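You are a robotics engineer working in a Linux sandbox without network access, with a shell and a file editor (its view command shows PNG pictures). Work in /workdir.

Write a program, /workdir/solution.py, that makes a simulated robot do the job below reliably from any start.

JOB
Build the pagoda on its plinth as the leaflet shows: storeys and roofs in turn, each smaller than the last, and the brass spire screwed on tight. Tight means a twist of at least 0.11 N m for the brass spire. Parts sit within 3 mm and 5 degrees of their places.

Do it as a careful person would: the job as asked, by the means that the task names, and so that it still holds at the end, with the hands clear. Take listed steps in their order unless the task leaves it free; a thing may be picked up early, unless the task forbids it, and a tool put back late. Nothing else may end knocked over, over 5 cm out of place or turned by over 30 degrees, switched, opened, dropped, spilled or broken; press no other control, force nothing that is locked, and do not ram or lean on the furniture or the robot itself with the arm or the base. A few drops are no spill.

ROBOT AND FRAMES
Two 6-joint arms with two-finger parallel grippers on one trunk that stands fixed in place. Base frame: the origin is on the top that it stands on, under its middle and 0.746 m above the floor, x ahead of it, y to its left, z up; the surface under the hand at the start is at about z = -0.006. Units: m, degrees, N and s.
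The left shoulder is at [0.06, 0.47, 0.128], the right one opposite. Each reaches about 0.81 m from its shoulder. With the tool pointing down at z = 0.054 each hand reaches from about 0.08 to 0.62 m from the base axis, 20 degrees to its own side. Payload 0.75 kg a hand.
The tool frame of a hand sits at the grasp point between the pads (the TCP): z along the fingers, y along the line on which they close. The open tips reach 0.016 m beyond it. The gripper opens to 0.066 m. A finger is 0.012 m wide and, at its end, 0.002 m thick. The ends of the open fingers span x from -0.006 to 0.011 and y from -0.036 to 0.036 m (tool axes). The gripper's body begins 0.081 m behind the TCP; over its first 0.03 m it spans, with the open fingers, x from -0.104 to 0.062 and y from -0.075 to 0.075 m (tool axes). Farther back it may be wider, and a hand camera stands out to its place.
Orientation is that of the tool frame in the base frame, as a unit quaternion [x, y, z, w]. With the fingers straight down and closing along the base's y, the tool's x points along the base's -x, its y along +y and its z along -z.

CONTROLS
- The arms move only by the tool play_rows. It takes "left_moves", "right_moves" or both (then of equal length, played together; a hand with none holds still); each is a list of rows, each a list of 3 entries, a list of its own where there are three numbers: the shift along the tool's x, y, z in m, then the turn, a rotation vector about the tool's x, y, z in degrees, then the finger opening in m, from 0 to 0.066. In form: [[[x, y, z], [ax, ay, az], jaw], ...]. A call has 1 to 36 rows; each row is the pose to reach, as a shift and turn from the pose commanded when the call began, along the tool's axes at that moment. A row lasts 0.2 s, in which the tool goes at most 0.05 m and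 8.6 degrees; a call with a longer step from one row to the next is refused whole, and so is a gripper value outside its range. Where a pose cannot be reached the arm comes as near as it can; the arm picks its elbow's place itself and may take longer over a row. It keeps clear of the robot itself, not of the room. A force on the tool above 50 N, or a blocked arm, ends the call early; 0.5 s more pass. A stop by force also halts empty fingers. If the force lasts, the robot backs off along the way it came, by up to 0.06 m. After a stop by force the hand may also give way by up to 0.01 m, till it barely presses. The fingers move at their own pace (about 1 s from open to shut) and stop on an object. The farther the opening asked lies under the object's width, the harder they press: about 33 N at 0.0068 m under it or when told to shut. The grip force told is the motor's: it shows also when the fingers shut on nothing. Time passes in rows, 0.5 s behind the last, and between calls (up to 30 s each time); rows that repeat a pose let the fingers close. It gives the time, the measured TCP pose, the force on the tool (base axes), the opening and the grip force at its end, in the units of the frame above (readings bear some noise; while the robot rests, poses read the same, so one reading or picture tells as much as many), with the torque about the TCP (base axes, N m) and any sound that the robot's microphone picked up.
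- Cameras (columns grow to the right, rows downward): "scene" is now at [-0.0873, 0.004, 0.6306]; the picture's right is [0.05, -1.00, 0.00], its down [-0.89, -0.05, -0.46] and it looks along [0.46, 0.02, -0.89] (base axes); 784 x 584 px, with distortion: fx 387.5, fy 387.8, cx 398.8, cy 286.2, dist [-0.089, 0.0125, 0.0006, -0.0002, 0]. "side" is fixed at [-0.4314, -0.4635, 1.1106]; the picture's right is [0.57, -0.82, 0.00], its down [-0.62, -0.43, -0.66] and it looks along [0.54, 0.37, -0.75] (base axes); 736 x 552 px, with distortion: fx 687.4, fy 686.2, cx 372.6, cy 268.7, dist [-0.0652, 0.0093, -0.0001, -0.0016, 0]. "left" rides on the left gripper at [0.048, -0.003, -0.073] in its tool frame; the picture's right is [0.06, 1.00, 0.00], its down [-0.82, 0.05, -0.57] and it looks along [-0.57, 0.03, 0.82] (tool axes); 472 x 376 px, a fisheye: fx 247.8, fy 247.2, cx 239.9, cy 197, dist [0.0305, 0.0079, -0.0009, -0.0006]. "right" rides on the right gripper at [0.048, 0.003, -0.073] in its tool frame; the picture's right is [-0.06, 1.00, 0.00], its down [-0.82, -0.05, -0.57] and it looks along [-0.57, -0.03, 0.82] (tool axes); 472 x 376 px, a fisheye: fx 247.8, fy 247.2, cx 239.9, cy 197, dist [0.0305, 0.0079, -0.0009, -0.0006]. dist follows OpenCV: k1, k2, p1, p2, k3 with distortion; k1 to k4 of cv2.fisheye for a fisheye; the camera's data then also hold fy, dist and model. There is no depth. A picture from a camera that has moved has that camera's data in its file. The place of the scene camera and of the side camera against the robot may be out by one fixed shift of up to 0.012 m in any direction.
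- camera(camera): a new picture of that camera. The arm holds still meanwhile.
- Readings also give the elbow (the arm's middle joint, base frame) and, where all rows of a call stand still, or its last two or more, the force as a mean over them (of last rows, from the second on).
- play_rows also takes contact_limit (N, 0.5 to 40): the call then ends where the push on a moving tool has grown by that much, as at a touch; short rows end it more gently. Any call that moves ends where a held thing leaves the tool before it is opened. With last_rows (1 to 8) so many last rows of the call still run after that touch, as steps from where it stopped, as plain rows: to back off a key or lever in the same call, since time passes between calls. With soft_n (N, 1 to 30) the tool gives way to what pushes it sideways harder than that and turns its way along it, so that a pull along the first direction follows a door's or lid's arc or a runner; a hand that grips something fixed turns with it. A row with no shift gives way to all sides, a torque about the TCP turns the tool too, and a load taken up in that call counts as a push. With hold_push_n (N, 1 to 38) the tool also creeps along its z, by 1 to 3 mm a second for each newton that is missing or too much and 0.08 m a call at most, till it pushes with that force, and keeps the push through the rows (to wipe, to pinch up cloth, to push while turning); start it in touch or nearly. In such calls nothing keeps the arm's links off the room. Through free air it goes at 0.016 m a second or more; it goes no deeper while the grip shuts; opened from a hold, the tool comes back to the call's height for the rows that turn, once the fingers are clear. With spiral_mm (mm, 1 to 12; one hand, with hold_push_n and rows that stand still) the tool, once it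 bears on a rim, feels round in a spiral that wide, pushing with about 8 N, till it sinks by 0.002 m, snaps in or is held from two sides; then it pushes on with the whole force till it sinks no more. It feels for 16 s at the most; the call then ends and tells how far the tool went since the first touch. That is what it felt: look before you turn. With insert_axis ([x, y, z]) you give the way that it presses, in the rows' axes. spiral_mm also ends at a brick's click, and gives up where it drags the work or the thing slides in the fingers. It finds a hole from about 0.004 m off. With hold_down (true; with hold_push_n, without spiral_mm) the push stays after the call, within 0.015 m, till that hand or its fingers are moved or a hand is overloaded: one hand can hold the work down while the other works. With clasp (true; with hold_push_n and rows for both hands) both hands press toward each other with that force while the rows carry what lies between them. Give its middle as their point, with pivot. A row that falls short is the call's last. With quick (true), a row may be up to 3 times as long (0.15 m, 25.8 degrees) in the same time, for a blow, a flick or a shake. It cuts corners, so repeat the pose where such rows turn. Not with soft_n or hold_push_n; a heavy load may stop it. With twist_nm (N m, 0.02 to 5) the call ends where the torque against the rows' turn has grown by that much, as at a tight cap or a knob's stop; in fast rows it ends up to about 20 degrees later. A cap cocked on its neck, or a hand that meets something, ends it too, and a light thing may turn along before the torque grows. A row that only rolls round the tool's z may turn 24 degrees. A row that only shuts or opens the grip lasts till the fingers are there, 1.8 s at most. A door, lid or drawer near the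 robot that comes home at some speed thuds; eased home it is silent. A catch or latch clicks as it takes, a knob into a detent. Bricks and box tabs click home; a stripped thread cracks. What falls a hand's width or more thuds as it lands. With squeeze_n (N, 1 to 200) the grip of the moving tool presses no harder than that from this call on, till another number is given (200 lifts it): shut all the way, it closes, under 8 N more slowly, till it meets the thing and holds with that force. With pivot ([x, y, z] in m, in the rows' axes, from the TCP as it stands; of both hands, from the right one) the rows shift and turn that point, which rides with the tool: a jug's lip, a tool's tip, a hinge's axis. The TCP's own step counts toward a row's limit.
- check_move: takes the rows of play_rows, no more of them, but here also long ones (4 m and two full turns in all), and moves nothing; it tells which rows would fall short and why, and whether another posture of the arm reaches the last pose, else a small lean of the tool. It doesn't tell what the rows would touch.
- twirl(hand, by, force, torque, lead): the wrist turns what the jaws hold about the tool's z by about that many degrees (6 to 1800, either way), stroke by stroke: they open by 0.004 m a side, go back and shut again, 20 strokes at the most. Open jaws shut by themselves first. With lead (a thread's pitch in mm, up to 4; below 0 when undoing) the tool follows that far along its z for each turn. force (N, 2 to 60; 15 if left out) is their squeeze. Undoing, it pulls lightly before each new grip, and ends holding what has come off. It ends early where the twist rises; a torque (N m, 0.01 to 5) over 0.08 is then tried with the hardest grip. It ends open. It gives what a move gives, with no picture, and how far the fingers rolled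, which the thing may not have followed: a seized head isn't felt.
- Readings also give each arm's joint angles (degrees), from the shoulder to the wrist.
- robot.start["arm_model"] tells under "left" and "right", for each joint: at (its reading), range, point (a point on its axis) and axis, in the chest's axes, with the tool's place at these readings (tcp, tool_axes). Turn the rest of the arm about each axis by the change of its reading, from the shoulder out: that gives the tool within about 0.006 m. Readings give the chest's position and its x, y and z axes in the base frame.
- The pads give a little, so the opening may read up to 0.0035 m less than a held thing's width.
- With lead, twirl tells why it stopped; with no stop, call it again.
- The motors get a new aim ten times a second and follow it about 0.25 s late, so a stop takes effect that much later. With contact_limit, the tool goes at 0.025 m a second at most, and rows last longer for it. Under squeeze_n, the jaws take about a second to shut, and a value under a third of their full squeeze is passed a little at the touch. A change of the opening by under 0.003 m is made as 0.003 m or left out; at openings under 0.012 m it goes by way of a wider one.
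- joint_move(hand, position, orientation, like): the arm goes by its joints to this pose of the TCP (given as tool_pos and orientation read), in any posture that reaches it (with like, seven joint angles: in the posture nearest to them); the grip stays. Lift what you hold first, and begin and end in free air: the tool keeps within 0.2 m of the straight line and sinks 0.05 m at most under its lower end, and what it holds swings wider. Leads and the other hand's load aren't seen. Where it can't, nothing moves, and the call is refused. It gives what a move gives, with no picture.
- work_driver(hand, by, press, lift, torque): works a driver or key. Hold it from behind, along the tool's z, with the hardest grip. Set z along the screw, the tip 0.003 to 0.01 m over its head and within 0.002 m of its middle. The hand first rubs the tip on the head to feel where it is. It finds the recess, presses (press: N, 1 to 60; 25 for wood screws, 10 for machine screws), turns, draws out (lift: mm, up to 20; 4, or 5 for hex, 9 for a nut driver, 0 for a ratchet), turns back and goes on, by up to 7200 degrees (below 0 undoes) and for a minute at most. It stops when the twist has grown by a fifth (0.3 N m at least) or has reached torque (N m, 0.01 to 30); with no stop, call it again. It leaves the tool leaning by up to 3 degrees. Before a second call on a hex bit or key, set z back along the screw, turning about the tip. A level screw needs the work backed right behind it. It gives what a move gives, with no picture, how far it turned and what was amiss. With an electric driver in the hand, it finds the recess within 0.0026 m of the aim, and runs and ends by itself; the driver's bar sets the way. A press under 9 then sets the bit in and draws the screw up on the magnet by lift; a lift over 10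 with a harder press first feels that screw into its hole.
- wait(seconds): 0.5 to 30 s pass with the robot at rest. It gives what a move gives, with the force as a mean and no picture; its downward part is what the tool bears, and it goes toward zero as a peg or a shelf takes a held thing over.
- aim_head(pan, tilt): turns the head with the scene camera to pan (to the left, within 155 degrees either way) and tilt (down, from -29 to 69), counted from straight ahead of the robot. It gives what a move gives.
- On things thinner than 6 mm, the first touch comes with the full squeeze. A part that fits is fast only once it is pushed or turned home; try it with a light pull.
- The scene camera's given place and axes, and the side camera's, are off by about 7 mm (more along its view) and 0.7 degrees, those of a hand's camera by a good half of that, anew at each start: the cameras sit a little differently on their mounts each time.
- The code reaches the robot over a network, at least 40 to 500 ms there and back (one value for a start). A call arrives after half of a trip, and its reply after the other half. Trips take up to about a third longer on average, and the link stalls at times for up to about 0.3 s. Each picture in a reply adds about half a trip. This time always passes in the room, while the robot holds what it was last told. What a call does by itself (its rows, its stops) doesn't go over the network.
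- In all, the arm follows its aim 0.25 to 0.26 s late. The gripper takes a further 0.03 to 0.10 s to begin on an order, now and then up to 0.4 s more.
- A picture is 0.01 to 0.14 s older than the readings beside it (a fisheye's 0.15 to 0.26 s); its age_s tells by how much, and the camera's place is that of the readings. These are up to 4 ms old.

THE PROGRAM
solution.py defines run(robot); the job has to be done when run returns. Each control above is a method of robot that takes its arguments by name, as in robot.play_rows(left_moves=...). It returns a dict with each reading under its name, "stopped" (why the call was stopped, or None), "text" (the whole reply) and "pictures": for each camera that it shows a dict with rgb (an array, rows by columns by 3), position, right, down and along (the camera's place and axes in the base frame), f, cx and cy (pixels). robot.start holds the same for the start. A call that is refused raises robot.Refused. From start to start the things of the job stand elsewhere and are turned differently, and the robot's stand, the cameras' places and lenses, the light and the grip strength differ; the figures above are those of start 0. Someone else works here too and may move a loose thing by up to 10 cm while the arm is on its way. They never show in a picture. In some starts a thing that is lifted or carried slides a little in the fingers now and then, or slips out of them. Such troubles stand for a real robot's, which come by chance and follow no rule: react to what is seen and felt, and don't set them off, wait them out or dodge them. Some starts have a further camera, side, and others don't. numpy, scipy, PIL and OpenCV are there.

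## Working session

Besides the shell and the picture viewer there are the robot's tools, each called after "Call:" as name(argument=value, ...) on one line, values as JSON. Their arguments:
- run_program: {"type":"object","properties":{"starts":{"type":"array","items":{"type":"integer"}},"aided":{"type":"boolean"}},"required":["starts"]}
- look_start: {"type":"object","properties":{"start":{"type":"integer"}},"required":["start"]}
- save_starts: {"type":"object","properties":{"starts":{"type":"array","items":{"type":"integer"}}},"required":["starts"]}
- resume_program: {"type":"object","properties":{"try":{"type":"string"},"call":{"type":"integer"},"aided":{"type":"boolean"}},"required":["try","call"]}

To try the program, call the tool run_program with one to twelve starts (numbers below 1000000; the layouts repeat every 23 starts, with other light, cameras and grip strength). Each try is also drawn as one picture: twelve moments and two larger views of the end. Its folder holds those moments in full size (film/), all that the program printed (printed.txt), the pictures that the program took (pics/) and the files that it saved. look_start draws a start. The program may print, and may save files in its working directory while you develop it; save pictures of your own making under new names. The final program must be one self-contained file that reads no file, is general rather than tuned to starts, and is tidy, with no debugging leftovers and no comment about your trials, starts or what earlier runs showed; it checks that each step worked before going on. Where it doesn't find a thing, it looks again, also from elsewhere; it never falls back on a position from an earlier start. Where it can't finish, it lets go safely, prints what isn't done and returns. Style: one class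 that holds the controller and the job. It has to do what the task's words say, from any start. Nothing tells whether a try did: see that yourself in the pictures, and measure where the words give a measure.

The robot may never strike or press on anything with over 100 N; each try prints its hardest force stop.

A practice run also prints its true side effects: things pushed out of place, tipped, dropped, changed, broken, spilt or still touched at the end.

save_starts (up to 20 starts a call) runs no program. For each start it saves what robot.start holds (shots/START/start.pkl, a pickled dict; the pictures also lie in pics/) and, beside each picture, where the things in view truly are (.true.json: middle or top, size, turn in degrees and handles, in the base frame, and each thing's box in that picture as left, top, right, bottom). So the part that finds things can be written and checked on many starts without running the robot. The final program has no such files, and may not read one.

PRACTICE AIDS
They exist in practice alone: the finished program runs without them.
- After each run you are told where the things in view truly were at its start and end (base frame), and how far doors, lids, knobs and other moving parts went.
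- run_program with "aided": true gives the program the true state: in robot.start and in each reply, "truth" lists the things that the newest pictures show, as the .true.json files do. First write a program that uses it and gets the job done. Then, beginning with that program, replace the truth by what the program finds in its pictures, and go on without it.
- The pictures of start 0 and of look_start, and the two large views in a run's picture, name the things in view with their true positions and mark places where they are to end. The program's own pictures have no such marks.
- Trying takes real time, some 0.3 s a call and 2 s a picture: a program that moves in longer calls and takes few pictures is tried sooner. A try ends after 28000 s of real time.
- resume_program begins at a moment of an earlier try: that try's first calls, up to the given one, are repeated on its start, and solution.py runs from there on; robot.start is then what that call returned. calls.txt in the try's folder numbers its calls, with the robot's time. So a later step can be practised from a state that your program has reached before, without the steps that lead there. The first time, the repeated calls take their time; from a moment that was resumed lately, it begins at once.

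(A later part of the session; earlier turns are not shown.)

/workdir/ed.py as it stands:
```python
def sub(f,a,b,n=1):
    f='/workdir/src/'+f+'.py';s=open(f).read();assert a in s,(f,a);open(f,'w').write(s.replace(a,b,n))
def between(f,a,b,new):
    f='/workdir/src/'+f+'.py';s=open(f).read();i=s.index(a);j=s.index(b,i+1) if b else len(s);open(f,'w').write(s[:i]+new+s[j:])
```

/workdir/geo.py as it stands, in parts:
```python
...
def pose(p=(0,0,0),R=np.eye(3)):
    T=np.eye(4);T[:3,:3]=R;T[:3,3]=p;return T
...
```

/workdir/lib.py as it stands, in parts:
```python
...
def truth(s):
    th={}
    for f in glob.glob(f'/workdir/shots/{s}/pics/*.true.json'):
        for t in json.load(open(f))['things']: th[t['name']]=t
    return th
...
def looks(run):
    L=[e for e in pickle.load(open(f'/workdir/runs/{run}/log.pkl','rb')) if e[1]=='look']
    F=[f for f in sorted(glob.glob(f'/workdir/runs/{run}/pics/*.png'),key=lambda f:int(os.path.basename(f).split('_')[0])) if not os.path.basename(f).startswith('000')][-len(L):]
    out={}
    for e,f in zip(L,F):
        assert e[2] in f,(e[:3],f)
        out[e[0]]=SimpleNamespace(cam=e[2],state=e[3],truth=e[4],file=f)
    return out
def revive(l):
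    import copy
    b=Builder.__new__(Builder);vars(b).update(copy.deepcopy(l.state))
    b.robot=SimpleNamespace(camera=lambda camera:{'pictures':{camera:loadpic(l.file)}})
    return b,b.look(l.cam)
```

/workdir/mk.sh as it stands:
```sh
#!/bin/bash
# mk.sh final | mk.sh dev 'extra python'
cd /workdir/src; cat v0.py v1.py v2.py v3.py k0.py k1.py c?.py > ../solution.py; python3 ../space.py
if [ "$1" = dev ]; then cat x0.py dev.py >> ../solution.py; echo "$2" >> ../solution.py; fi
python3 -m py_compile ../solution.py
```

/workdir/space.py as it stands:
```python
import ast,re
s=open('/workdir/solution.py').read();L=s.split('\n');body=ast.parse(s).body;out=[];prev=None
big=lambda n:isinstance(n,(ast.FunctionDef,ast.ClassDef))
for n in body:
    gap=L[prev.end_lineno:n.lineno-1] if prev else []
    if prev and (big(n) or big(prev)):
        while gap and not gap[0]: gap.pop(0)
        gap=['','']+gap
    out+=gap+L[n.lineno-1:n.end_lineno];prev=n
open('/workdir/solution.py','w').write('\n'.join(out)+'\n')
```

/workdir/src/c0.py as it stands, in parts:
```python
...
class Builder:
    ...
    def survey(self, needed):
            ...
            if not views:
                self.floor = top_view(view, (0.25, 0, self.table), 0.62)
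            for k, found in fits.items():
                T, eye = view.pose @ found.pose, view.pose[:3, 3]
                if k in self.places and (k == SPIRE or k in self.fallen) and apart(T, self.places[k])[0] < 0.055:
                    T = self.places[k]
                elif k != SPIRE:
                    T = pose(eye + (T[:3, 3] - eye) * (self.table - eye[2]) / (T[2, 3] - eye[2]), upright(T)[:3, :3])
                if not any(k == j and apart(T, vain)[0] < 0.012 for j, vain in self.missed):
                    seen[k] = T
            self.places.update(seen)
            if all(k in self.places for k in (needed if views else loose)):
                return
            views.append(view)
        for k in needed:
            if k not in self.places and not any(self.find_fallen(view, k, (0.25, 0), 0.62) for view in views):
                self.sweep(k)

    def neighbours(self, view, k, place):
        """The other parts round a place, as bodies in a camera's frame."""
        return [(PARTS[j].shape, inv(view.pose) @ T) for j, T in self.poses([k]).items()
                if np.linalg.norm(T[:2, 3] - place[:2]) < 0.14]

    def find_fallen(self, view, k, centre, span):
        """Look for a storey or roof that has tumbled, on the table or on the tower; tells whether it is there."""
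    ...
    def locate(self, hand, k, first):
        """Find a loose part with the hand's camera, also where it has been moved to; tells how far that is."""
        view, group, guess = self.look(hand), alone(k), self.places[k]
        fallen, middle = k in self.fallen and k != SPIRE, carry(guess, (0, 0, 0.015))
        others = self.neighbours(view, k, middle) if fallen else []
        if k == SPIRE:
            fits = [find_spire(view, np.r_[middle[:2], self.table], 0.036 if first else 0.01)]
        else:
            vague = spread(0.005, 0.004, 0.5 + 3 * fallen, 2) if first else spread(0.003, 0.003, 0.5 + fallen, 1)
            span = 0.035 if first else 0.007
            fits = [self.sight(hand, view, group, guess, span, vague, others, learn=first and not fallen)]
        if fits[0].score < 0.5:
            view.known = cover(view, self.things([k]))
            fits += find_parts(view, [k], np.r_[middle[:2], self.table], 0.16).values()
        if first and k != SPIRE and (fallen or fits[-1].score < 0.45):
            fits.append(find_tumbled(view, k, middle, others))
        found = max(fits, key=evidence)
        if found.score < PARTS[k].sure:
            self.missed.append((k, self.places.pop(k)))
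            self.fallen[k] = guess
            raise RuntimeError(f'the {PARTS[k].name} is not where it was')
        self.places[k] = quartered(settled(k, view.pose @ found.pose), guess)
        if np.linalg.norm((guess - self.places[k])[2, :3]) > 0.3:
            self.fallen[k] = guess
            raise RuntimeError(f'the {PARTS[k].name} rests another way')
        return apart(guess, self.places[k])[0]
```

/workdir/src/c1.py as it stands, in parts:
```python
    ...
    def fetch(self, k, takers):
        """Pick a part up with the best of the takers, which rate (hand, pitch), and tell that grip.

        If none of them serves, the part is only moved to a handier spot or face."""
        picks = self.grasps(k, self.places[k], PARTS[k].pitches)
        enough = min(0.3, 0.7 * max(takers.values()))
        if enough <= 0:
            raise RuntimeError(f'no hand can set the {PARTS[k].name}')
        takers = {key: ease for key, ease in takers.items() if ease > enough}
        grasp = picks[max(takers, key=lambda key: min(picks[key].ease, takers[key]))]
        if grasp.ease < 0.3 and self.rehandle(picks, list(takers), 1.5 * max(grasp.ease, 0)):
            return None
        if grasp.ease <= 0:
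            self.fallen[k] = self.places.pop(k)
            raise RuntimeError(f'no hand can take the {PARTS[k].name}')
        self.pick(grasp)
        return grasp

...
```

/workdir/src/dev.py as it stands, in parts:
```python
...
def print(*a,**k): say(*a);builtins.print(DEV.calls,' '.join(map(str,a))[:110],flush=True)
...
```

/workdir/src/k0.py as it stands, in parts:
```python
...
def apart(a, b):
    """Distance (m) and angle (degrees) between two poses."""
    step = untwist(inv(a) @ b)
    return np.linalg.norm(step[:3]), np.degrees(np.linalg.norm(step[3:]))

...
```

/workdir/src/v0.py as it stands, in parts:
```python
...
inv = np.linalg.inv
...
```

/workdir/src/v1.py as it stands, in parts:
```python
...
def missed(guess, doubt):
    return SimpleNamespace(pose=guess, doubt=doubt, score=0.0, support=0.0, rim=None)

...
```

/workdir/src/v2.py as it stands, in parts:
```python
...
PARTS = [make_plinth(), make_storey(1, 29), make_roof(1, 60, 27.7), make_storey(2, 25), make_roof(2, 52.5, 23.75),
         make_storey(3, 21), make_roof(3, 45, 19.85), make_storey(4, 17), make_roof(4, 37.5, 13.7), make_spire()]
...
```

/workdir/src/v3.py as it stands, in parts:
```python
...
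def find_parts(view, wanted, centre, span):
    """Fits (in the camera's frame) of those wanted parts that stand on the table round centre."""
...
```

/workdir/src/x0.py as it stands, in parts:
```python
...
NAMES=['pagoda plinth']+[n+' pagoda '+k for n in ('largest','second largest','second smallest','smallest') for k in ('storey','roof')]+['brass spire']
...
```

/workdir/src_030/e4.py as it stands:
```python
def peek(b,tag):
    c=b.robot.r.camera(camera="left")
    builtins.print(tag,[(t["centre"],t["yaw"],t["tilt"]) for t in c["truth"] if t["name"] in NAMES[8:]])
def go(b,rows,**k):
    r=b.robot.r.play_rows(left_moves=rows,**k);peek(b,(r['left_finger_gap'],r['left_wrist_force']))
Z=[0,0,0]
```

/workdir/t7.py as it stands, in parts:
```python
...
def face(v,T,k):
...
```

View /workdir/runs/050_start254/film.png

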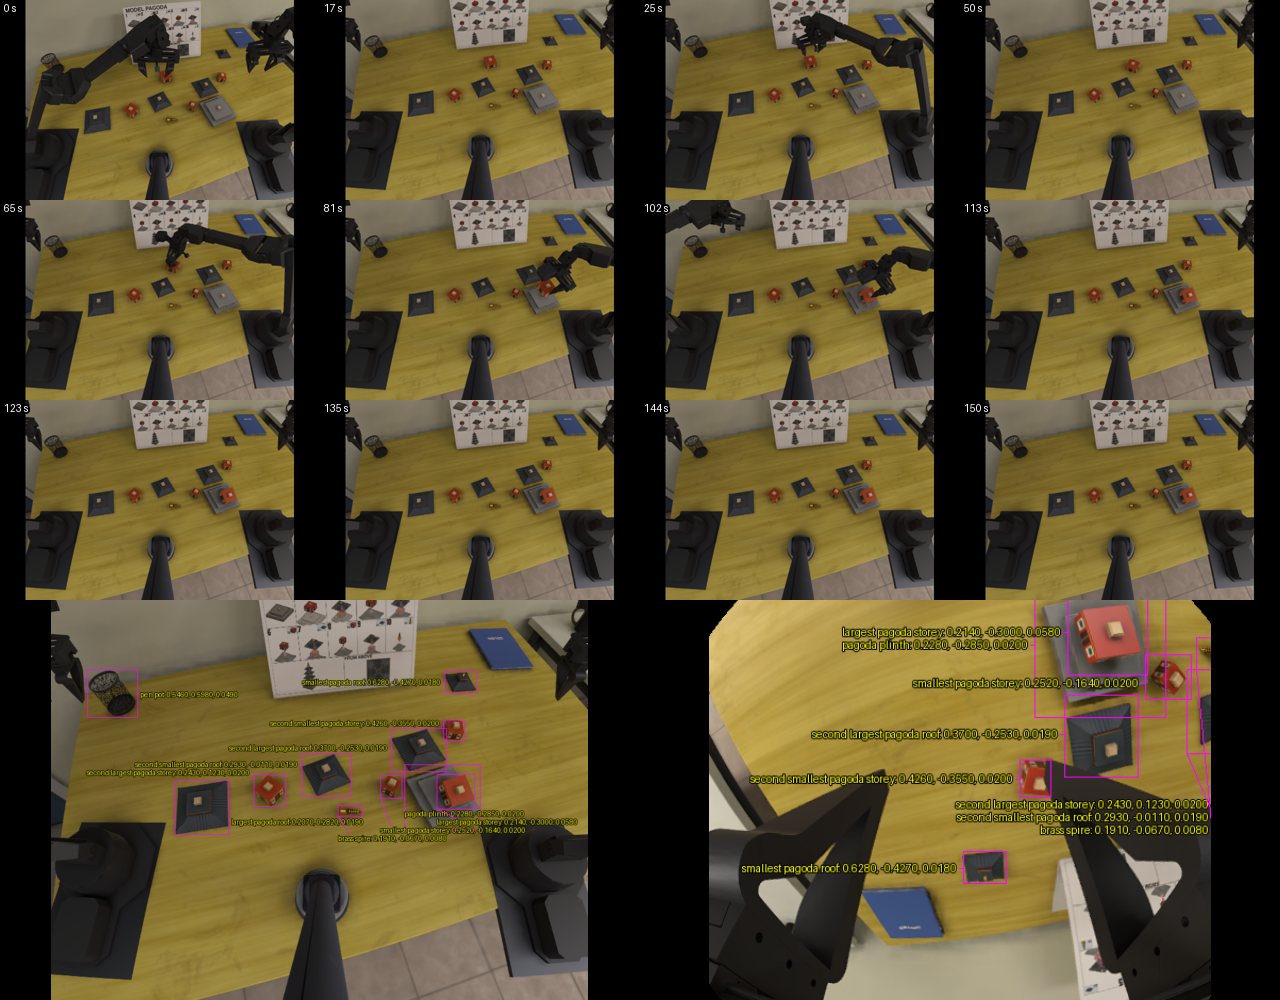

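```bash
cd /workdir && for d in runs/050*; do ls -lt --time-style=full-iso $d | sed -n '2,3p' | awk -v d=$d '{printf "%s %s %s | ", d,$7,$9}'; echo; done; grep -h Trouble runs/050_start2[56][^4]/log.txt runs/050_start105101/log.txt | cut -c1-120; python3 - <<'E'
from lib import *
L=looks('050_start254');print(sorted(L))
b,v=revive(L[63]);b.floor=0
f=find_parts(v,[1],(.25,0,b.table),.62)[1];print(f.score,v.pose@f.pose, b.places[0][:3,3],L[63].truth[NAMES[1]])
print(b.find_fallen(v,1,(.25,0),.62),b.places[1])
E
```

```text
runs/050_start105101 19:44:47.686322534 log.txt | runs/050_start105101 19:44:47.356158129 v486r.jpg | 
runs/050_start253 19:44:20.134321217 log.txt | runs/050_start253 19:44:19.839615017 v432r.jpg | 
runs/050_start254 19:33:48.854291038 film | runs/050_start254 19:33:42.578290738 log.txt | 
runs/050_start255 19:44:53.258322801 log.txt | runs/050_start255 19:44:52.986381859 v494r.jpg | 
runs/050_start256 19:43:35.470319082 log.txt | runs/050_start256 19:43:35.170713335 v468r.jpg | 
runs/050_start257 19:44:43.538322336 log.txt | runs/050_start257 19:44:43.243566111 v495l.jpg | 
runs/050_start258 19:44:31.746321772 log.txt | runs/050_start258 19:44:31.462321759 v460l.jpg | 
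runs/050_start259 19:44:34.918321924 log.txt | runs/050_start259 19:44:34.638321911 v526l.jpg | 
runs/050_start260 19:44:43.602322339 log.txt | runs/050_start260 19:44:43.303435460 v480l.jpg | 
runs/050_start261 19:44:59.590323103 log.txt | runs/050_start261 19:44:59.310479653 v565l.jpg | 
runs/050_start262 19:43:52.870319914 log.txt | runs/050_start262 19:43:52.558319899 v466l.jpg | 
runs/050_start263 19:44:48.582322577 log.txt | runs/050_start263 19:44:48.266322562 v512r.jpg | 
116 Trouble: the left arm stopped short: stopped in row 11 (left hand): the held thing left the tool; the commanded pose
121 Trouble: the storey 2 is not where it was
403 Trouble: the right arm stopped short: stopped in row 5 (right hand): the held thing left the tool; the commanded pos
403 Trouble: the right arm stopped short: stopped in row 6 (right hand): the held thing left the tool; the commanded pos
268 Trouble: the roof 3 has been moved
[4, 6, 10, 13, 15, 16, 18, 22, 28, 33, 36, 40, 47, 51, 52, 53, 62, 63, 64, 65, 66, 67, 68, 69, 70, 71, 72, 73, 74, 75]
0.5075110605877833 [[ 0.98 -0.19 -0.04  0.22]
 [ 0.19  0.98 -0.03 -0.31]
 [ 0.04  0.02  1.    0.02]
 [ 0.    0.    0.    1.  ]] [ 0.23 -0.29 -0.  ] {'name': 'largest pagoda storey', 'centre': [0.214, -0.3, 0.058], 'size': [0.058, 0.058, 0.04], 'yaw': -162.0, 'tilt': 16, 'foot_top_z': [0.031, 0.086]}
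True [[ 0.32  0.91 -0.26  0.22]
 [-0.95  0.29 -0.12 -0.3 ]
 [-0.04  0.29  0.96  0.03]
 [ 0.    0.    0.    1.  ]]
```

```bash
cd /workdir && cat > e.py <<'E'
from ed import *
sub('c0',"""                if not any(k == j and apart(T, vain)[0] < 0.012 for j, vain in self.missed):
""","""                if self.credible(k, T):
""")
sub('c0',"    def neighbours(self",'''    def credible(self, k, T):
        """Whether a part can stand there on the table: clear of the plinth, and not where it was sought in vain."""
        if k and 0 in self.places and np.abs((inv(self.places[0]) @ T)[:2, 3]).max() < PARTS[0].half + PARTS[k].half / 2:
            return False
        return not any(k == j and apart(T, vain)[0] < 0.012 for j, vain in self.missed)

    def lose(self, k):
        """Forget where a part is, so that it is sought anew, on any face."""
        self.fallen[k] = self.places.pop(k)
        self.missed.append((k, self.fallen[k]))

    def neighbours(self''')
sub('c0',"""            self.missed.append((k, self.places.pop(k)))
            self.fallen[k] = guess
""","""            self.lose(k)
""")
sub('c1',"            self.fallen[k] = self.places.pop(k)\n","            self.lose(k)\n")
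E
python3 e.py; awk 'length>120 {print FILENAME": "FNR}' src/[ckv]?.py; cut -c1-160 runs/050_start261/log.txt | sed -n '/Trouble/,+14p' | head -40; grep -c . runs/050_start2*/log.txt | head -3; ls runs/050_start254/*.pkl; rm -rf runs/0[0-3]*/v*.jpg; du -sh runs
```

```text
src/c0.py: 357
268 Trouble: the roof 3 has been moved
270 survey [0, 6, 7, 8, 9] [216. 180.  -8.] [0.215, 0.177, 0.011] -8.0
270 pick left 6 0 0 0.95 [-50.  35.  76.   0.  69. -57.] at [ 0.38  0.09 -0.01] [0. 0. 1.] t 411.4
272  locate left 6 moved 5.6 0.74 trim [-1.3  0.1 -0.3  4.5 -1.3 -1. ]
275  locate left 6 moved 0.3 0.75 trim 
289  tower right 0.56 [ 0.6 -1.7 -0.   0.3  0.2  0.5] [ 1.4  0.4 -0.6 -1.4 -1.4 -0.5]
291  offset 0.57 0.55 [-2.2 -3.1 50.1 -0.1 -0.4  0.2] true [ 2.7  2.4 49.   0. ] tilt 0 [2.6, -3.8, 0.8]
294  offset 0.61 0.53 [ 0.8  1.2 14.8  0.8  0.3  0.4] true [-0.9 -1.1 14.   0. ] tilt 1 [-0.1, -0.3, 0.7]
298  offset 0.59 0.53 [ 0.3 -0.1 15.1  0.2  0.1  0.3] true [-0.  0. 14.  0.] tilt 1 [1.2, -1.2, 1.0]
306  lower None [0.6, 0.7, 8.2]
307  offset 0.60 0.52 [ 0.7 -0.4  0.5  0.3 -0.1 -0.4] true [-0. -0.  0.  0.] tilt 0 [0.6, 0.7, 8.2]
310  placed true [-1.  -0.1  0.   0. ] tilt 0
314 survey [0, 7, 8, 9] [216. 180.  -8.] [0.215, 0.177, 0.011] -8.0
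314 pick left 7 270 10 1.01 [-26.  12. 116.   1.  41.  -3.] at [ 0.41  0.3  -0.01] [0. 0. 1.] t 481.0
316  locate left 7 moved 5.9 0.72 trim [-1.4 -0.1 -0.2  4.5 -1.4 -1.1]
runs/050_start253/log.txt:113
runs/050_start254/log.txt:44
runs/050_start255/log.txt:116
runs/050_start254/log.pkl
runs/050_start254/state15.pkl
runs/050_start254/state31.pkl
runs/050_start254/state57.pkl
runs/050_start254/state62.pkl
runs/050_start254/state63.pkl
runs/050_start254/state64.pkl
runs/050_start254/state65.pkl
runs/050_start254/state66.pkl
runs/050_start254/state67.pkl
runs/050_start254/state68.pkl
runs/050_start254/state69.pkl
runs/050_start254/state70.pkl
runs/050_start254/state71.pkl
runs/050_start254/state72.pkl
runs/050_start254/state73.pkl
runs/050_start254/state74.pkl
13G	runs
```

```bash
cd /workdir && cat > e.py <<'E'
from ed import *
sub('c0',"""        if k and 0 in self.places and np.abs((inv(self.places[0]) @ T)[:2, 3]).max() < PARTS[0].half + PARTS[k].half / 2:
            return False
        return not any(k == j and apart(T, vain)[0] < 0.012 for j, vain in self.missed)
""","""        beside = np.abs((inv(self.places[0]) @ T)[:2, 3]).max() - PARTS[0].half if k and 0 in self.places else 1
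        return beside > PARTS[k].half / 2 and not any(k == j and apart(T, vain)[0] < 0.012 for j, vain in self.missed)
""")
E
python3 e.py; du -sh runs/* | sort -h | tail -3; du -sh runs/042_start228/* | sort -h | tail -3; ./mk.sh dev "RESUME='/workdir/runs/050_start254/state57.pkl'
def MAIN(b):
    while len(b.stack)<2 and b.troubles<8: b.attempt(b.advance)
"
```

```text
237M	runs/050_start260
241M	runs/050_start261
255M	runs/050_start257
14M	runs/042_start228/state360.pkl
14M	runs/042_start228/state411.pkl
14M	runs/042_start228/state73.pkl
```

Call:
resume_program(try="050_start254", call=57, aided=true)

```text
start 254: the program ran to its end; ended at 188 s after 49 calls; force stops 0; side effects: none; picture: runs/051_start254/film.png
truly, at the start (base frame, m): pagoda plinth middle [0.228, -0.285, 0.02], turned -70.0 degrees; largest pagoda storey middle [0.445, -0.05, 0.02], turned -166.0 degrees; largest pagoda roof middle [0.207, 0.282, 0.019], turned 10.0 degrees; second largest pagoda storey middle [0.243, 0.123, 0.02], turned -128.0 degrees; second largest pagoda roof middle [0.37, -0.253, 0.019], turned -72.0 degrees; second smallest pagoda storey middle [0.426, -0.355, 0.02], turned -97.0 degrees; second smallest pagoda roof middle [0.293, -0.011, 0.019], turned -155.0 degrees; smallest pagoda storey middle [0.252, -0.164, 0.02], turned 149.0 degrees; smallest pagoda roof middle [0.628, -0.427, 0.018], turned 7.0 degrees; brass spire middle [0.191, -0.067, 0.008], turned -89.0 degrees; pagoda leaflet middle [0.679, -0.056, 0.132], turned -82.0 degrees
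truly, at the end (base frame, m): pagoda plinth middle [0.229, -0.284, 0.02], turned -70.0 degrees; largest pagoda storey middle [0.229, -0.284, 0.051], turned 20.0 degrees; largest pagoda roof middle [0.207, 0.282, 0.019], turned 10.0 degrees; second largest pagoda storey middle [0.243, 0.123, 0.02], turned -128.0 degrees; second largest pagoda roof middle [0.37, -0.253, 0.019], turned -72.0 degrees; second smallest pagoda storey middle [0.426, -0.355, 0.02], turned -97.0 degrees; second smallest pagoda roof middle [0.293, -0.011, 0.019], turned -155.0 degrees; smallest pagoda storey middle [0.252, -0.164, 0.02], turned 149.0 degrees; smallest pagoda roof middle [0.628, -0.427, 0.018], turned 7.0 degrees; brass spire middle [0.191, -0.067, 0.008], turned -89.0 degrees; pagoda leaflet middle [0.679, -0.056, 0.132], turned -82.0 degrees
```

```bash
cd /workdir && cut -c1-170 runs/051_start254/log.txt | head -50
```

```text
68 fallen 1 True 0.66 0.67 0.52 0.77 0.79
68 survey [0, 1, 2, 3, 4, 5, 6, 7, 8, 9] [ 231. -285.   -3.] [0.228, -0.285, 0.02] -70.0
68 pick right 1 270 30 0.69 [  41.   -7.  132.    8.   67. -161.] at [ 0.22 -0.3   0.03] [-0.04  0.28  0.96] t 120.0
71  locate right 1 moved 5.3 0.85 0.85 trim [ 0.5  0.2  0.1 -2.   0.5 -3.1]
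74  locate right 1 moved 0.7 0.87 trim 
85  tower left 0.67 [ 0.2  1.1  0.7 -0.2 -0.  -0.2] [-1.   0.4 -0.5  3.5  0.1  1.1]
87  offset 0.74 0.65 [ 3.5 -0.6 48.4 -0.4  0.8  1.8] true [ 0.1  3.2 46.   2. ] tilt 1 [1.8, 2.0, 0.0]
94  offset 0.76 0.62 [ 0.5 -0.3 16.5  0.2 -0.1 -0.5] true [ 1.3  0.6 14.  -1. ] tilt 0 [0.9, -0.8, 0.1]
102  lower None [-1.8, 0.4, 3.8]
103  offset 0.71 0.64 [ 0.9  1.1  1.3  0.3 -0.2  0.3] true [ 0. -0.  0. -0.] tilt 0 [-1.8, 0.4, 3.8]
106  placed true [ 0. -0.  0. -0.] tilt 0
106 end 187.4
```

```bash
cd /workdir && find runs/0[0-3]* -name 'state*.pkl' -delete; du -sh runs; cat src/e3.py src/e4.py; ./mk.sh dev 'VERBOSE=False'
```

```text
5.5G	runs
def rows(b,h,path,**k):
    back=inv(forward(h,b.aim[h]));st=[untwist(back@T) for T in forward(h,path)]
    r=b.note(b.robot.play_rows(**{h+'_moves':[[s[:3].tolist(),np.degrees(s[3:]).tolist(),float(b.jaw[h])] for s in st]},**k))
    b.aim[h]=path[-1] if not r['stopped'] else b.read[h].copy()
    return r
R6=np.radians([0,0,0,0,0,1])
def rep(b,h,tag='',look=True):
    r=b.reply
    if look: b.look(h)
    say(tag,'q6 %.1f'%np.degrees(b.read[h][5]),rel(9) if look else '',r[h+'_moment'],r[h+'_wrist_force'],r[h+'_tool_pos'],r[h+'_finger_gap'])

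def exp(b):
    h='right';P=bearing(h,b.read[h],5)
    for i in range(4): b.play(h,[b.aim[h]+P],rest=3);rep(b,h,'pressed',False)
    rows(b,h,b.aim[h]+np.outer(np.linspace(3,75,25),R6));rep(b,h,'turned')
    for i in range(22):
        rows(b,h,[b.aim[h]+1.5*R6]*5);rep(b,h,'%.1f'%np.degrees(b.aim[h][5]),i%2)
MAIN=exp
RESUME="/workdir/runs/020_start0/state518.pkl"
def peek(b):
    c=b.robot.r.camera(camera="left");t=[t for t in c["truth"] if t["name"]==NAMES[9]][0]
    return np.array(t["centre"])*1e3,t["yaw"],t["tilt"]
def MAIN(b):
    h='left';rng=np.random.default_rng(0)
    yaw,pitch,swing=b.stance(h,.012);b.reach_top(h,yaw,pitch);res={}
    p0,y0,_=peek(b)
    for i in range(60):
        mode='ABC'[i%3];p0,y,_=peek(b)
        dy=rng.uniform(-6,6);dx=rng.uniform(-1,2.5)
        b.swivel(h,yaw+(y+88+22.5)%45-22.5+dy,-3)
        hh=np.clip(b.see_top(h),0,.007)
        b.seat=pose(-dx*1e-3*b.tool(h)[:3,0])@b.seat
        b.fingers(h,OPEN,squeeze_n=12 if mode=='C' else 200)
        try: b.clasp_top(h,hh,.023)
        except RuntimeError: b.fingers(h,OPEN);continue
        b.swivel(h,b.clasp.yaw,14);g=b.gap[h];F=b.push(h)
        if mode=='B': b.swivel(h,b.clasp.yaw,-2)
        b.fingers(h,.04);p,_,t=peek(b)
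        cl=np.linalg.norm(p-p0)>6
        res.setdefault(mode,[]).append('%.1f%s'%(g*1e3,'*' if cl else ''))
        if cl:
            out=[]
            for a in (20,40,60):
                b.swivel(h,b.clasp.yaw+20,-3);p,y1,t=peek(b);out.append((round(np.linalg.norm(p-p0)),y1-y))
            builtins.print(mode,'dx %.1f dy %.1f F %.0f'%(dx,dy,F),out)
        b.fingers(h,OPEN)
    for m in res: builtins.print(m,*res[m])
```

Call:
run_program(starts=[264,265,266,267,268,269,270,271,272,273,274,275], aided=true)

```text
start 264: the program ran to its end; ended at 3049 s after 1901 calls; force stops 0; side effects: none; picture: runs/052_start264/film.png
truly, at the start (base frame, m): pagoda plinth middle [0.169, 0.128, 0.015], turned -60.0 degrees; largest pagoda storey middle [0.123, -0.148, 0.015], turned -171.0 degrees; largest pagoda roof middle [0.278, 0.355, 0.014], turned 143.0 degrees; second largest pagoda storey middle [-0.037, 0.206, 0.015], turned 36.0 degrees; second largest pagoda roof middle [0.352, 0.05, 0.014], turned -75.0 degrees; second smallest pagoda storey middle [0.263, -0.166, 0.015], turned 88.0 degrees; second smallest pagoda roof middle [0.368, 0.208, 0.014], turned -167.0 degrees; smallest pagoda storey middle [0.022, 0.327, 0.015], turned -100.0 degrees; smallest pagoda roof middle [0.327, -0.39, 0.013], turned 123.0 degrees; brass spire middle [0.513, -0.303, 0.003], turned -115.0 degrees; pagoda leaflet middle [0.583, 0.126, 0.127], turned -80.0 degrees
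truly, at the end (base frame, m): pagoda plinth middle [0.168, 0.127, 0.015], turned -63.0 degrees; largest pagoda storey middle [0.168, 0.127, 0.046], turned -151.0 degrees; largest pagoda roof middle [0.168, 0.128, 0.075], turned 117.0 degrees; second largest pagoda storey middle [0.167, 0.128, 0.104], turned 118.0 degrees; second largest pagoda roof middle [0.167, 0.128, 0.133], turned -62.0 degrees; second smallest pagoda roof middle [0.167, 0.128, 0.191], turned -152.0 degrees; smallest pagoda storey middle [0.167, 0.128, 0.22], turned -153.0 degrees; smallest pagoda roof middle [0.167, 0.128, 0.248], turned 118.0 degrees; brass spire middle [0.167, 0.128, 0.285], turned -97.0 degrees; pen pot middle [0.493, 0.775, 0.044], turned -77.0 degrees
62 Trouble: the roof 1 is not where it was
668 Trouble: the spire does not screw down
862 Trouble: the spire does not screw down
1056 Trouble: the spire does not screw down
1252 Trouble: the spire does not screw down
1453 Trouble: the spire does not screw down
1672 Trouble: the spire does not screw down
1901 The pagoda is built; the twist on the spire read 0.38 N m.

start 265: the program ran to its end; ended at 1108 s after 624 calls; force stops 0; side effects: none; picture: runs/052_start265/film.png
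truly, at the start (base frame, m): pagoda plinth middle [0.205, -0.015, 0.014], turned -65.0 degrees; largest pagoda storey middle [0.066, -0.284, 0.013], turned -126.0 degrees; largest pagoda roof middle [0.432, 0.299, 0.012], turned -70.0 degrees; second largest pagoda storey middle [0.231, 0.195, 0.013], turned 64.0 degrees; second largest pagoda roof middle [0.246, -0.484, 0.012], turned -77.0 degrees; second smallest pagoda storey middle [0.37, -0.278, 0.013], turned 164.0 degrees; second smallest pagoda roof middle [0.35, 0.131, 0.012], turned 154.0 degrees; smallest pagoda storey middle [0.177, 0.276, 0.013], turned 164.0 degrees; smallest pagoda roof middle [0.118, -0.161, 0.012], turned -25.0 degrees; brass spire middle [0.34, -0.188, 0.001], turned 125.0 degrees; pagoda leaflet middle [0.665, -0.01, 0.126], turned -99.0 degrees
truly, at the end (base frame, m): pagoda plinth middle [0.203, -0.016, 0.014], turned -68.0 degrees; largest pagoda storey middle [0.203, -0.016, 0.044], turned -69.0 degrees; largest pagoda roof middle [0.203, -0.016, 0.073], turned -67.0 degrees; second largest pagoda storey middle [0.204, -0.016, 0.102], turned 22.0 degrees; second largest pagoda roof middle [0.204, -0.016, 0.131], turned 21.0 degrees; second smallest pagoda storey middle [0.204, -0.016, 0.16], turned -158.0 degrees; second smallest pagoda roof middle [0.204, -0.016, 0.189], turned 111.0 degrees; smallest pagoda storey middle [0.204, -0.016, 0.218], turned 111.0 degrees; smallest pagoda roof middle [0.204, -0.016, 0.246], turned 111.0 degrees; brass spire middle [0.204, -0.016, 0.284], turned -91.0 degrees; notebook middle [0.529, -0.69, 0.0], turned -107.0 degrees
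624 The pagoda is built; the twist on the spire read 0.31 N m.

start 266: the program ran to its end; ended at 1093 s after 616 calls; force stops 0; side effects: none; picture: runs/052_start266/film.png
truly, at the start (base frame, m): pagoda plinth middle [0.202, 0.022, 0.015], turned 22.0 degrees; largest pagoda storey middle [0.38, -0.189, 0.015], turned -156.0 degrees; largest pagoda roof middle [0.436, 0.045, 0.014], turned 91.0 degrees; second largest pagoda storey middle [0.372, 0.289, 0.015], turned -69.0 degrees; second largest pagoda roof middle [0.255, -0.302, 0.014], turned -175.0 degrees; second smallest pagoda storey middle [0.117, -0.213, 0.015], turned -173.0 degrees; second smallest pagoda roof middle [0.419, 0.472, 0.014], turned 76.0 degrees; smallest pagoda storey middle [0.342, 0.142, 0.015], turned 25.0 degrees; smallest pagoda roof middle [0.006, -0.165, 0.013], turned 78.0 degrees; brass spire middle [0.106, -0.304, 0.003], turned 17.0 degrees; pagoda leaflet middle [0.638, -0.007, 0.128], turned -98.0 degrees
truly, at the end (base frame, m): pagoda plinth middle [0.202, 0.022, 0.015], turned 15.0 degrees; largest pagoda storey middle [0.201, 0.022, 0.046], turned -74.0 degrees; largest pagoda roof middle [0.201, 0.023, 0.075], turned 105.0 degrees; second largest pagoda storey middle [0.201, 0.023, 0.104], turned -75.0 degrees; second largest pagoda roof middle [0.2, 0.023, 0.133], turned -74.0 degrees; second smallest pagoda storey middle [0.201, 0.023, 0.162], turned -165.0 degrees; second smallest pagoda roof middle [0.201, 0.023, 0.191], turned 15.0 degrees; smallest pagoda storey middle [0.201, 0.023, 0.22], turned 105.0 degrees; smallest pagoda roof middle [0.201, 0.022, 0.248], turned 15.0 degrees; brass spire middle [0.201, 0.022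, 0.285], turned -107.0 degrees; notebook middle [0.474, -0.623, 0.001], turned -111.0 degrees
378 Trouble: the spire needs another grip
616 The pagoda is built; the twist on the spire read 0.31 N m.

start 267: the program ran to its end; ended at 1404 s after 726 calls; force stops 0; side effects: none; picture: runs/052_start267/film.png
truly, at the start (base frame, m): pagoda plinth middle [0.252, -0.008, 0.02], turned 94.0 degrees; largest pagoda storey middle [0.148, -0.252, 0.02], turned -54.0 degrees; largest pagoda roof middle [0.41, 0.347, 0.019], turned 83.0 degrees; second largest pagoda storey middle [0.173, 0.346, 0.02], turned 84.0 degrees; second largest pagoda roof middle [0.485, -0.06, 0.019], turned -154.0 degrees; second smallest pagoda storey middle [0.272, -0.22, 0.02], turned 117.0 degrees; second smallest pagoda roof middle [0.481, 0.181, 0.019], turned 173.0 degrees; smallest pagoda storey middle [0.329, 0.22, 0.02], turned -25.0 degrees; smallest pagoda roof middle [0.493, -0.416, 0.018], turned 103.0 degrees; brass spire middle [0.357, -0.264, 0.008], turned 119.0 degrees
truly, at the end (base frame, m): pagoda plinth middle [0.252, -0.005, 0.02], turned 87.0 degrees; largest pagoda storey middle [0.252, -0.005, 0.051], turned -3.0 degrees; largest pagoda roof middle [0.252, -0.005, 0.08], turned -2.0 degrees; second largest pagoda storey middle [0.252, -0.005, 0.109], turned 177.0 degrees; second largest pagoda roof middle [0.252, -0.005, 0.138], turned -94.0 degrees; second smallest pagoda storey middle [0.252, -0.005, 0.167], turned 176.0 degrees; second smallest pagoda roof middle [0.253, -0.005, 0.195], turned 87.0 degrees; smallest pagoda storey middle [0.253, -0.004, 0.224], turned -4.0 degrees; smallest pagoda roof middle [0.253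, -0.004, 0.253], turned 176.0 degrees; brass spire middle [0.253, -0.004, 0.29], turned -97.0 degrees
726 Not done: the spire is not tight.

start 268: the program ran to its end; ended at 1496 s after 837 calls; force stops 0; side effects: none; picture: runs/052_start268/film.png
truly, at the start (base frame, m): pagoda plinth middle [0.299, 0.005, 0.02], turned -21.0 degrees; largest pagoda storey middle [0.222, -0.209, 0.02], turned -54.0 degrees; largest pagoda roof middle [0.41, 0.347, 0.019], turned -49.0 degrees; second largest pagoda storey middle [0.108, 0.305, 0.02], turned 57.0 degrees; second largest pagoda roof middle [0.366, -0.196, 0.019], turned 127.0 degrees; second smallest pagoda storey middle [0.106, -0.091, 0.02], turned 21.0 degrees; second smallest pagoda roof middle [0.384, 0.154, 0.019], turned -11.0 degrees; smallest pagoda storey middle [0.12, 0.021, 0.02], turned 14.0 degrees; smallest pagoda roof middle [0.123, -0.308, 0.018], turned -115.0 degrees; brass spire middle [-0.048, -0.215, 0.008], turned -143.0 degrees; pagoda leaflet middle [0.625, -0.095, 0.133], turned -92.0 degrees
truly, at the end (base frame, m): pagoda plinth middle [0.301, 0.003, 0.02], turned -26.0 degrees; largest pagoda storey middle [0.301, 0.003, 0.051], turned -27.0 degrees; largest pagoda roof middle [0.301, 0.003, 0.08], turned -27.0 degrees; second largest pagoda storey middle [0.301, 0.003, 0.109], turned 152.0 degrees; second largest pagoda roof middle [0.3, 0.004, 0.138], turned 152.0 degrees; second smallest pagoda storey middle [0.3, 0.004, 0.167], turned -29.0 degrees; second smallest pagoda roof middle [0.3, 0.003, 0.196], turned 62.0 degrees; smallest pagoda storey middle [0.3, 0.004, 0.225], turned -27.0 degrees; smallest pagoda roof middle [0.3, 0.003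, 0.253], turned -27.0 degrees; brass spire middle [0.3, 0.003, 0.291], turned -117.0 degrees; notebook middle [0.542, -0.649, 0.006], turned -103.0 degrees
76 Trouble: the left arm stopped short: stopped in row 5 (left hand): the held thing left the tool; the commanded
292 Trouble: the left arm stopped short: stopped in row 8 (left hand): the held thing left the tool; the commanded
298 Trouble: the storey 4 rests another way
303 Trouble: the storey 4 rests another way
338 Trouble: the storey 4 rests another way
344 Trouble: the storey 4 rests another way
837 The pagoda is built; the twist on the spire read 0.34 N m.

start 269: the program ran to its end; ended at 1151 s after 651 calls; force stops 0; side effects: none; picture: runs/052_start269/film.png
truly, at the start (base frame, m): pagoda plinth middle [0.192, -0.07, 0.014], turned 96.0 degrees; largest pagoda storey middle [0.166, -0.216, 0.013], turned 131.0 degrees; largest pagoda roof middle [0.296, 0.311, 0.012], turned -178.0 degrees; second largest pagoda storey middle [0.04, 0.123, 0.013], turned -28.0 degrees; second largest pagoda roof middle [0.395, -0.106, 0.012], turned 76.0 degrees; second smallest pagoda storey middle [0.414, -0.44, 0.013], turned -94.0 degrees; second smallest pagoda roof middle [0.364, 0.063, 0.012], turned 109.0 degrees; smallest pagoda storey middle [0.263, -0.181, 0.013], turned 45.0 degrees; smallest pagoda roof middle [0.389, -0.333, 0.012], turned 41.0 degrees; brass spire middle [0.526, -0.101, 0.001], turned 59.0 degrees; pagoda leaflet middle [0.689, -0.099, 0.126], turned -77.0 degrees
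truly, at the end (base frame, m): pagoda plinth middle [0.191, -0.07, 0.014], turned 94.0 degrees; largest pagoda storey middle [0.191, -0.07, 0.044], turned -176.0 degrees; largest pagoda roof middle [0.191, -0.071, 0.073], turned 93.0 degrees; second largest pagoda storey middle [0.19, -0.071, 0.102], turned 4.0 degrees; second largest pagoda roof middle [0.19, -0.071, 0.131], turned 94.0 degrees; second smallest pagoda storey middle [0.19, -0.071, 0.16], turned 4.0 degrees; second smallest pagoda roof middle [0.19, -0.071, 0.189], turned 94.0 degrees; smallest pagoda storey middle [0.19, -0.07, 0.218], turned 4.0 degrees; smallest pagoda roof middle [0.19, -0.07, 0.247], turned 94.0 degrees; brass spire middle [0.19, -0.07, 0.284], turned -136.0 degrees; pen pot middle [0.596, 0.605, 0.042], turned -78.0 degrees
20 Trouble: the storey 1 has been moved
432 Trouble: the right arm stopped short: stopped in row 5 (right hand): the held thing left the tool; the command
438 Trouble: the spire rests another way
651 The pagoda is built; the twist on the spire read 0.30 N m.

start 270: the program ran to its end; ended at 1111 s after 660 calls; force stops 0; side effects: none; picture: runs/052_start270/film.png
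truly, at the start (base frame, m): pagoda plinth middle [0.341, -0.059, 0.018], turned -6.0 degrees; largest pagoda storey middle [0.027, -0.184, 0.017], turned 7.0 degrees; largest pagoda roof middle [0.327, 0.463, 0.016], turned 6.0 degrees; second largest pagoda storey middle [0.212, 0.24, 0.017], turned 25.0 degrees; second largest pagoda roof middle [0.25, -0.239, 0.016], turned -98.0 degrees; second smallest pagoda storey middle [0.069, -0.303, 0.017], turned 148.0 degrees; second smallest pagoda roof middle [0.305, 0.105, 0.016], turned -75.0 degrees; smallest pagoda storey middle [0.162, 0.014, 0.017], turned -124.0 degrees; smallest pagoda roof middle [0.219, -0.385, 0.016], turned 165.0 degrees; brass spire middle [0.13, -0.091, 0.005], turned 90.0 degrees; pagoda leaflet middle [0.583, -0.033, 0.13], turned -76.0 degrees
truly, at the end (base frame, m): pagoda plinth middle [0.341, -0.059, 0.018], turned -6.0 degrees; largest pagoda storey middle [0.341, -0.059, 0.048], turned -7.0 degrees; largest pagoda roof middle [0.341, -0.06, 0.077], turned -6.0 degrees; second largest pagoda storey middle [0.341, -0.06, 0.106], turned -96.0 degrees; second largest pagoda roof middle [0.341, -0.06, 0.135], turned -96.0 degrees; second smallest pagoda storey middle [0.341, -0.061, 0.164], turned 174.0 degrees; second smallest pagoda roof middle [0.341, -0.061, 0.193], turned -6.0 degrees; smallest pagoda storey middle [0.342, -0.061, 0.222], turned -97.0 degrees; smallest pagoda roof middle [0.342, -0.061, 0.251], turned 83.0 degrees; brass spire middle [0.342, -0.061, 0.288], turned 124.0 degrees; notebook middle [0.606, -0.583, 0.004], turned -97.0 degrees
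660 The pagoda is built; the twist on the spire read 0.33 N m.

start 271: the program ran to its end; ended at 1279 s after 747 calls; force stops 0; side effects: none; picture: runs/052_start271/film.png
truly, at the start (base frame, m): pagoda plinth middle [0.246, 0.021, 0.012], turned 45.0 degrees; largest pagoda storey middle [0.243, -0.39, 0.012], turned 63.0 degrees; largest pagoda roof middle [0.428, 0.367, 0.011], turned 60.0 degrees; second largest pagoda storey middle [0.211, 0.29, 0.012], turned -169.0 degrees; second largest pagoda roof middle [0.456, -0.25, 0.011], turned 171.0 degrees; second smallest pagoda storey middle [0.094, -0.154, 0.012], turned 171.0 degrees; second smallest pagoda roof middle [0.44, 0.202, 0.011], turned -30.0 degrees; smallest pagoda storey middle [0.41, 0.089, 0.012], turned 144.0 degrees; smallest pagoda roof middle [0.337, -0.242, 0.01], turned -96.0 degrees; brass spire middle [0.274, -0.316, 0.0], turned 167.0 degrees; pagoda leaflet middle [0.654, 0.049, 0.125], turned -100.0 degrees
truly, at the end (base frame, m): pagoda plinth middle [0.247, 0.02, 0.012], turned 42.0 degrees; largest pagoda storey middle [0.247, 0.021, 0.043], turned 41.0 degrees; largest pagoda roof middle [0.247, 0.021, 0.072], turned 42.0 degrees; second largest pagoda storey middle [0.247, 0.021, 0.101], turned -138.0 degrees; second largest pagoda roof middle [0.246, 0.021, 0.13], turned -139.0 degrees; second smallest pagoda storey middle [0.247, 0.021, 0.159], turned 131.0 degrees; second smallest pagoda roof middle [0.247, 0.02, 0.188], turned -49.0 degrees; smallest pagoda storey middle [0.247, 0.02, 0.217], turned -138.0 degrees; smallest pagoda roof middle [0.247, 0.02, 0.245], turned -137.0 degrees; brass spire middle [0.247, 0.02, 0.283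], turned -137.0 degrees
66 Trouble: the roof 1 has been moved
410 Trouble: the spire needs another grip
747 The pagoda is built; the twist on the spire read 0.31 N m.

start 272: the program ran to its end; ended at 1181 s after 627 calls; force stops 0; side effects: none; picture: runs/052_start272/film.png
truly, at the start (base frame, m): pagoda plinth middle [0.252, 0.069, 0.02], turned -107.0 degrees; largest pagoda storey middle [0.096, -0.142, 0.02], turned 45.0 degrees; largest pagoda roof middle [0.34, 0.413, 0.019], turned 1.0 degrees; second largest pagoda storey middle [0.084, 0.167, 0.02], turned -167.0 degrees; second largest pagoda roof middle [0.387, -0.128, 0.019], turned -153.0 degrees; second smallest pagoda storey middle [0.587, -0.198, 0.02], turned -118.0 degrees; second smallest pagoda roof middle [0.406, 0.26, 0.019], turned 71.0 degrees; smallest pagoda storey middle [0.383, 0.054, 0.02], turned 153.0 degrees; smallest pagoda roof middle [0.277, -0.281, 0.018], turned 116.0 degrees; brass spire middle [0.38, -0.278, 0.008], turned 135.0 degrees; pagoda leaflet middle [0.644, 0.143, 0.132], turned -83.0 degrees
truly, at the end (base frame, m): pagoda plinth middle [0.253, 0.068, 0.02], turned -114.0 degrees; largest pagoda storey middle [0.253, 0.069, 0.051], turned -24.0 degrees; largest pagoda roof middle [0.253, 0.069, 0.08], turned -114.0 degrees; second largest pagoda storey middle [0.252, 0.069, 0.109], turned 156.0 degrees; second largest pagoda roof middle [0.252, 0.069, 0.138], turned -114.0 degrees; second smallest pagoda storey middle [0.252, 0.068, 0.166], turned -114.0 degrees; second smallest pagoda roof middle [0.252, 0.068, 0.195], turned -25.0 degrees; smallest pagoda storey middle [0.252, 0.068, 0.224], turned -24.0 degrees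; smallest pagoda roof middle [0.252, 0.068, 0.253], turned 67.0 degrees; brass spire middle [0.252, 0.068, 0.29], turned -130.0 degrees
627 The pagoda is built; the twist on the spire read 0.35 N m.

start 273: the program ran to its end; ended at 1173 s after 655 calls; force stops 0; side effects: none; picture: runs/052_start273/film.png
truly, at the start (base frame, m): pagoda plinth middle [0.187, 0.004, 0.02], turned -112.0 degrees; largest pagoda storey middle [0.298, -0.24, 0.02], turned -168.0 degrees; largest pagoda roof middle [0.383, 0.404, 0.019], turned 158.0 degrees; second largest pagoda storey middle [0.35, 0.049, 0.02], turned -82.0 degrees; second largest pagoda roof middle [0.147, -0.179, 0.019], turned -71.0 degrees; second smallest pagoda storey middle [0.269, -0.369, 0.02], turned -161.0 degrees; second smallest pagoda roof middle [0.224, 0.209, 0.019], turned 61.0 degrees; smallest pagoda storey middle [0.19, 0.353, 0.02], turned -148.0 degrees; smallest pagoda roof middle [0.379, -0.053, 0.018], turned -87.0 degrees; brass spire middle [0.343, -0.153, 0.008], turned -98.0 degrees; pagoda leaflet middle [0.6, 0.035, 0.132], turned -83.0 degrees
truly, at the end (base frame, m): pagoda plinth middle [0.187, 0.002, 0.02], turned -115.0 degrees; largest pagoda storey middle [0.187, 0.002, 0.051], turned -114.0 degrees; largest pagoda roof middle [0.187, 0.002, 0.08], turned 64.0 degrees; second largest pagoda storey middle [0.186, 0.002, 0.109], turned -26.0 degrees; second largest pagoda roof middle [0.186, 0.002, 0.138], turned -115.0 degrees; second smallest pagoda storey middle [0.186, 0.001, 0.167], turned -115.0 degrees; second smallest pagoda roof middle [0.186, 0.001, 0.196], turned -24.0 degrees; smallest pagoda storey middle [0.186, 0.002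, 0.225], turned 66.0 degrees; smallest pagoda roof middle [0.186, 0.002, 0.253], turned -115.0 degrees; brass spire middle [0.186, 0.002, 0.29], turned -89.0 degrees; pen pot middle [0.522, 0.7, 0.049], turned -79.0 degrees
655 The pagoda is built; the twist on the spire read 0.35 N m.

start 274: the program ran to its end; ended at 1467 s after 818 calls; force stops 0; side effects: none; picture: runs/052_start274/film.png
truly, at the start (base frame, m): pagoda plinth middle [0.424, -0.065, 0.013], turned -172.0 degrees; largest pagoda storey middle [0.172, -0.307, 0.012], turned -50.0 degrees; largest pagoda roof middle [0.422, 0.371, 0.011], turned 168.0 degrees; second largest pagoda storey middle [0.174, 0.244, 0.012], turned -113.0 degrees; second largest pagoda roof middle [0.397, 0.158, 0.011], turned -101.0 degrees; second smallest pagoda storey middle [0.271, 0.015, 0.012], turned -153.0 degrees; second smallest pagoda roof middle [0.252, 0.437, 0.011], turned 36.0 degrees; smallest pagoda storey middle [0.268, 0.084, 0.012], turned -88.0 degrees; smallest pagoda roof middle [0.393, -0.246, 0.011], turned -70.0 degrees; brass spire middle [0.608, -0.154, 0.0], turned 117.0 degrees; pagoda leaflet middle [0.7, 0.126, 0.125], turned -90.0 degrees
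truly, at the end (base frame, m): pagoda plinth middle [0.424, -0.065, 0.013], turned -172.0 degrees; largest pagoda storey middle [0.424, -0.065, 0.043], turned -83.0 degrees; largest pagoda roof middle [0.423, -0.065, 0.072], turned -172.0 degrees; second largest pagoda storey middle [0.423, -0.065, 0.101], turned -172.0 degrees; second largest pagoda roof middle [0.423, -0.065, 0.13], turned -82.0 degrees; second smallest pagoda storey middle [0.423, -0.065, 0.159], turned -81.0 degrees; second smallest pagoda roof middle [0.424, -0.065, 0.188], turned 10.0 degrees; smallest pagoda storey middle [0.424, -0.065, 0.217], turned -80.0 degrees; smallest pagoda roof middle [0.424, -0.065, 0.245], turned -171.0 degrees; brass spire middle [0.424, -0.065, 0.283], turned -45.0 degrees
21 Trouble: the storey 1 has been moved
373 Trouble: the spire needs another grip
818 The pagoda is built; the twist on the spire read 0.27 N m.

start 275: the program ran to its end; ended at 1374 s after 686 calls; force stops 0; side effects: none; picture: runs/052_start275/film.png
truly, at the start (base frame, m): pagoda plinth middle [0.4, -0.074, 0.016], turned 143.0 degrees; largest pagoda storey middle [0.525, 0.07, 0.015], turned 89.0 degrees; largest pagoda roof middle [0.334, 0.473, 0.014], turned -119.0 degrees; second largest pagoda storey middle [0.198, 0.307, 0.015], turned -107.0 degrees; second largest pagoda roof middle [0.197, -0.268, 0.014], turned 126.0 degrees; second smallest pagoda storey middle [0.403, -0.324, 0.015], turned -31.0 degrees; second smallest pagoda roof middle [0.324, 0.21, 0.014], turned 4.0 degrees; smallest pagoda storey middle [0.435, 0.093, 0.015], turned 89.0 degrees; smallest pagoda roof middle [0.54, -0.24, 0.014], turned 131.0 degrees; brass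 spire middle [0.291, 0.075, 0.003], turned 136.0 degrees; pagoda leaflet middle [0.681, 0.166, 0.128], turned -80.0 degrees
truly, at the end (base frame, m): pagoda plinth middle [0.401, -0.074, 0.016], turned 138.0 degrees; largest pagoda storey middle [0.4, -0.074, 0.046], turned 46.0 degrees; largest pagoda roof middle [0.4, -0.073, 0.075], turned 137.0 degrees; second largest pagoda storey middle [0.4, -0.073, 0.104], turned 137.0 degrees; second largest pagoda roof middle [0.4, -0.073, 0.133], turned 138.0 degrees; second smallest pagoda storey middle [0.4, -0.073, 0.162], turned -41.0 degrees; second smallest pagoda roof middle [0.4, -0.073, 0.191], turned 49.0 degrees; smallest pagoda storey middle [0.401, -0.073, 0.22], turned 50.0 degrees; smallest pagoda roof middle [0.401, -0.073, 0.249], turned 138.0 degrees; brass spire middle [0.401, -0.073, 0.286], turned -120.0 degrees
686 The pagoda is built; the twist on the spire read 0.31 N m.
```

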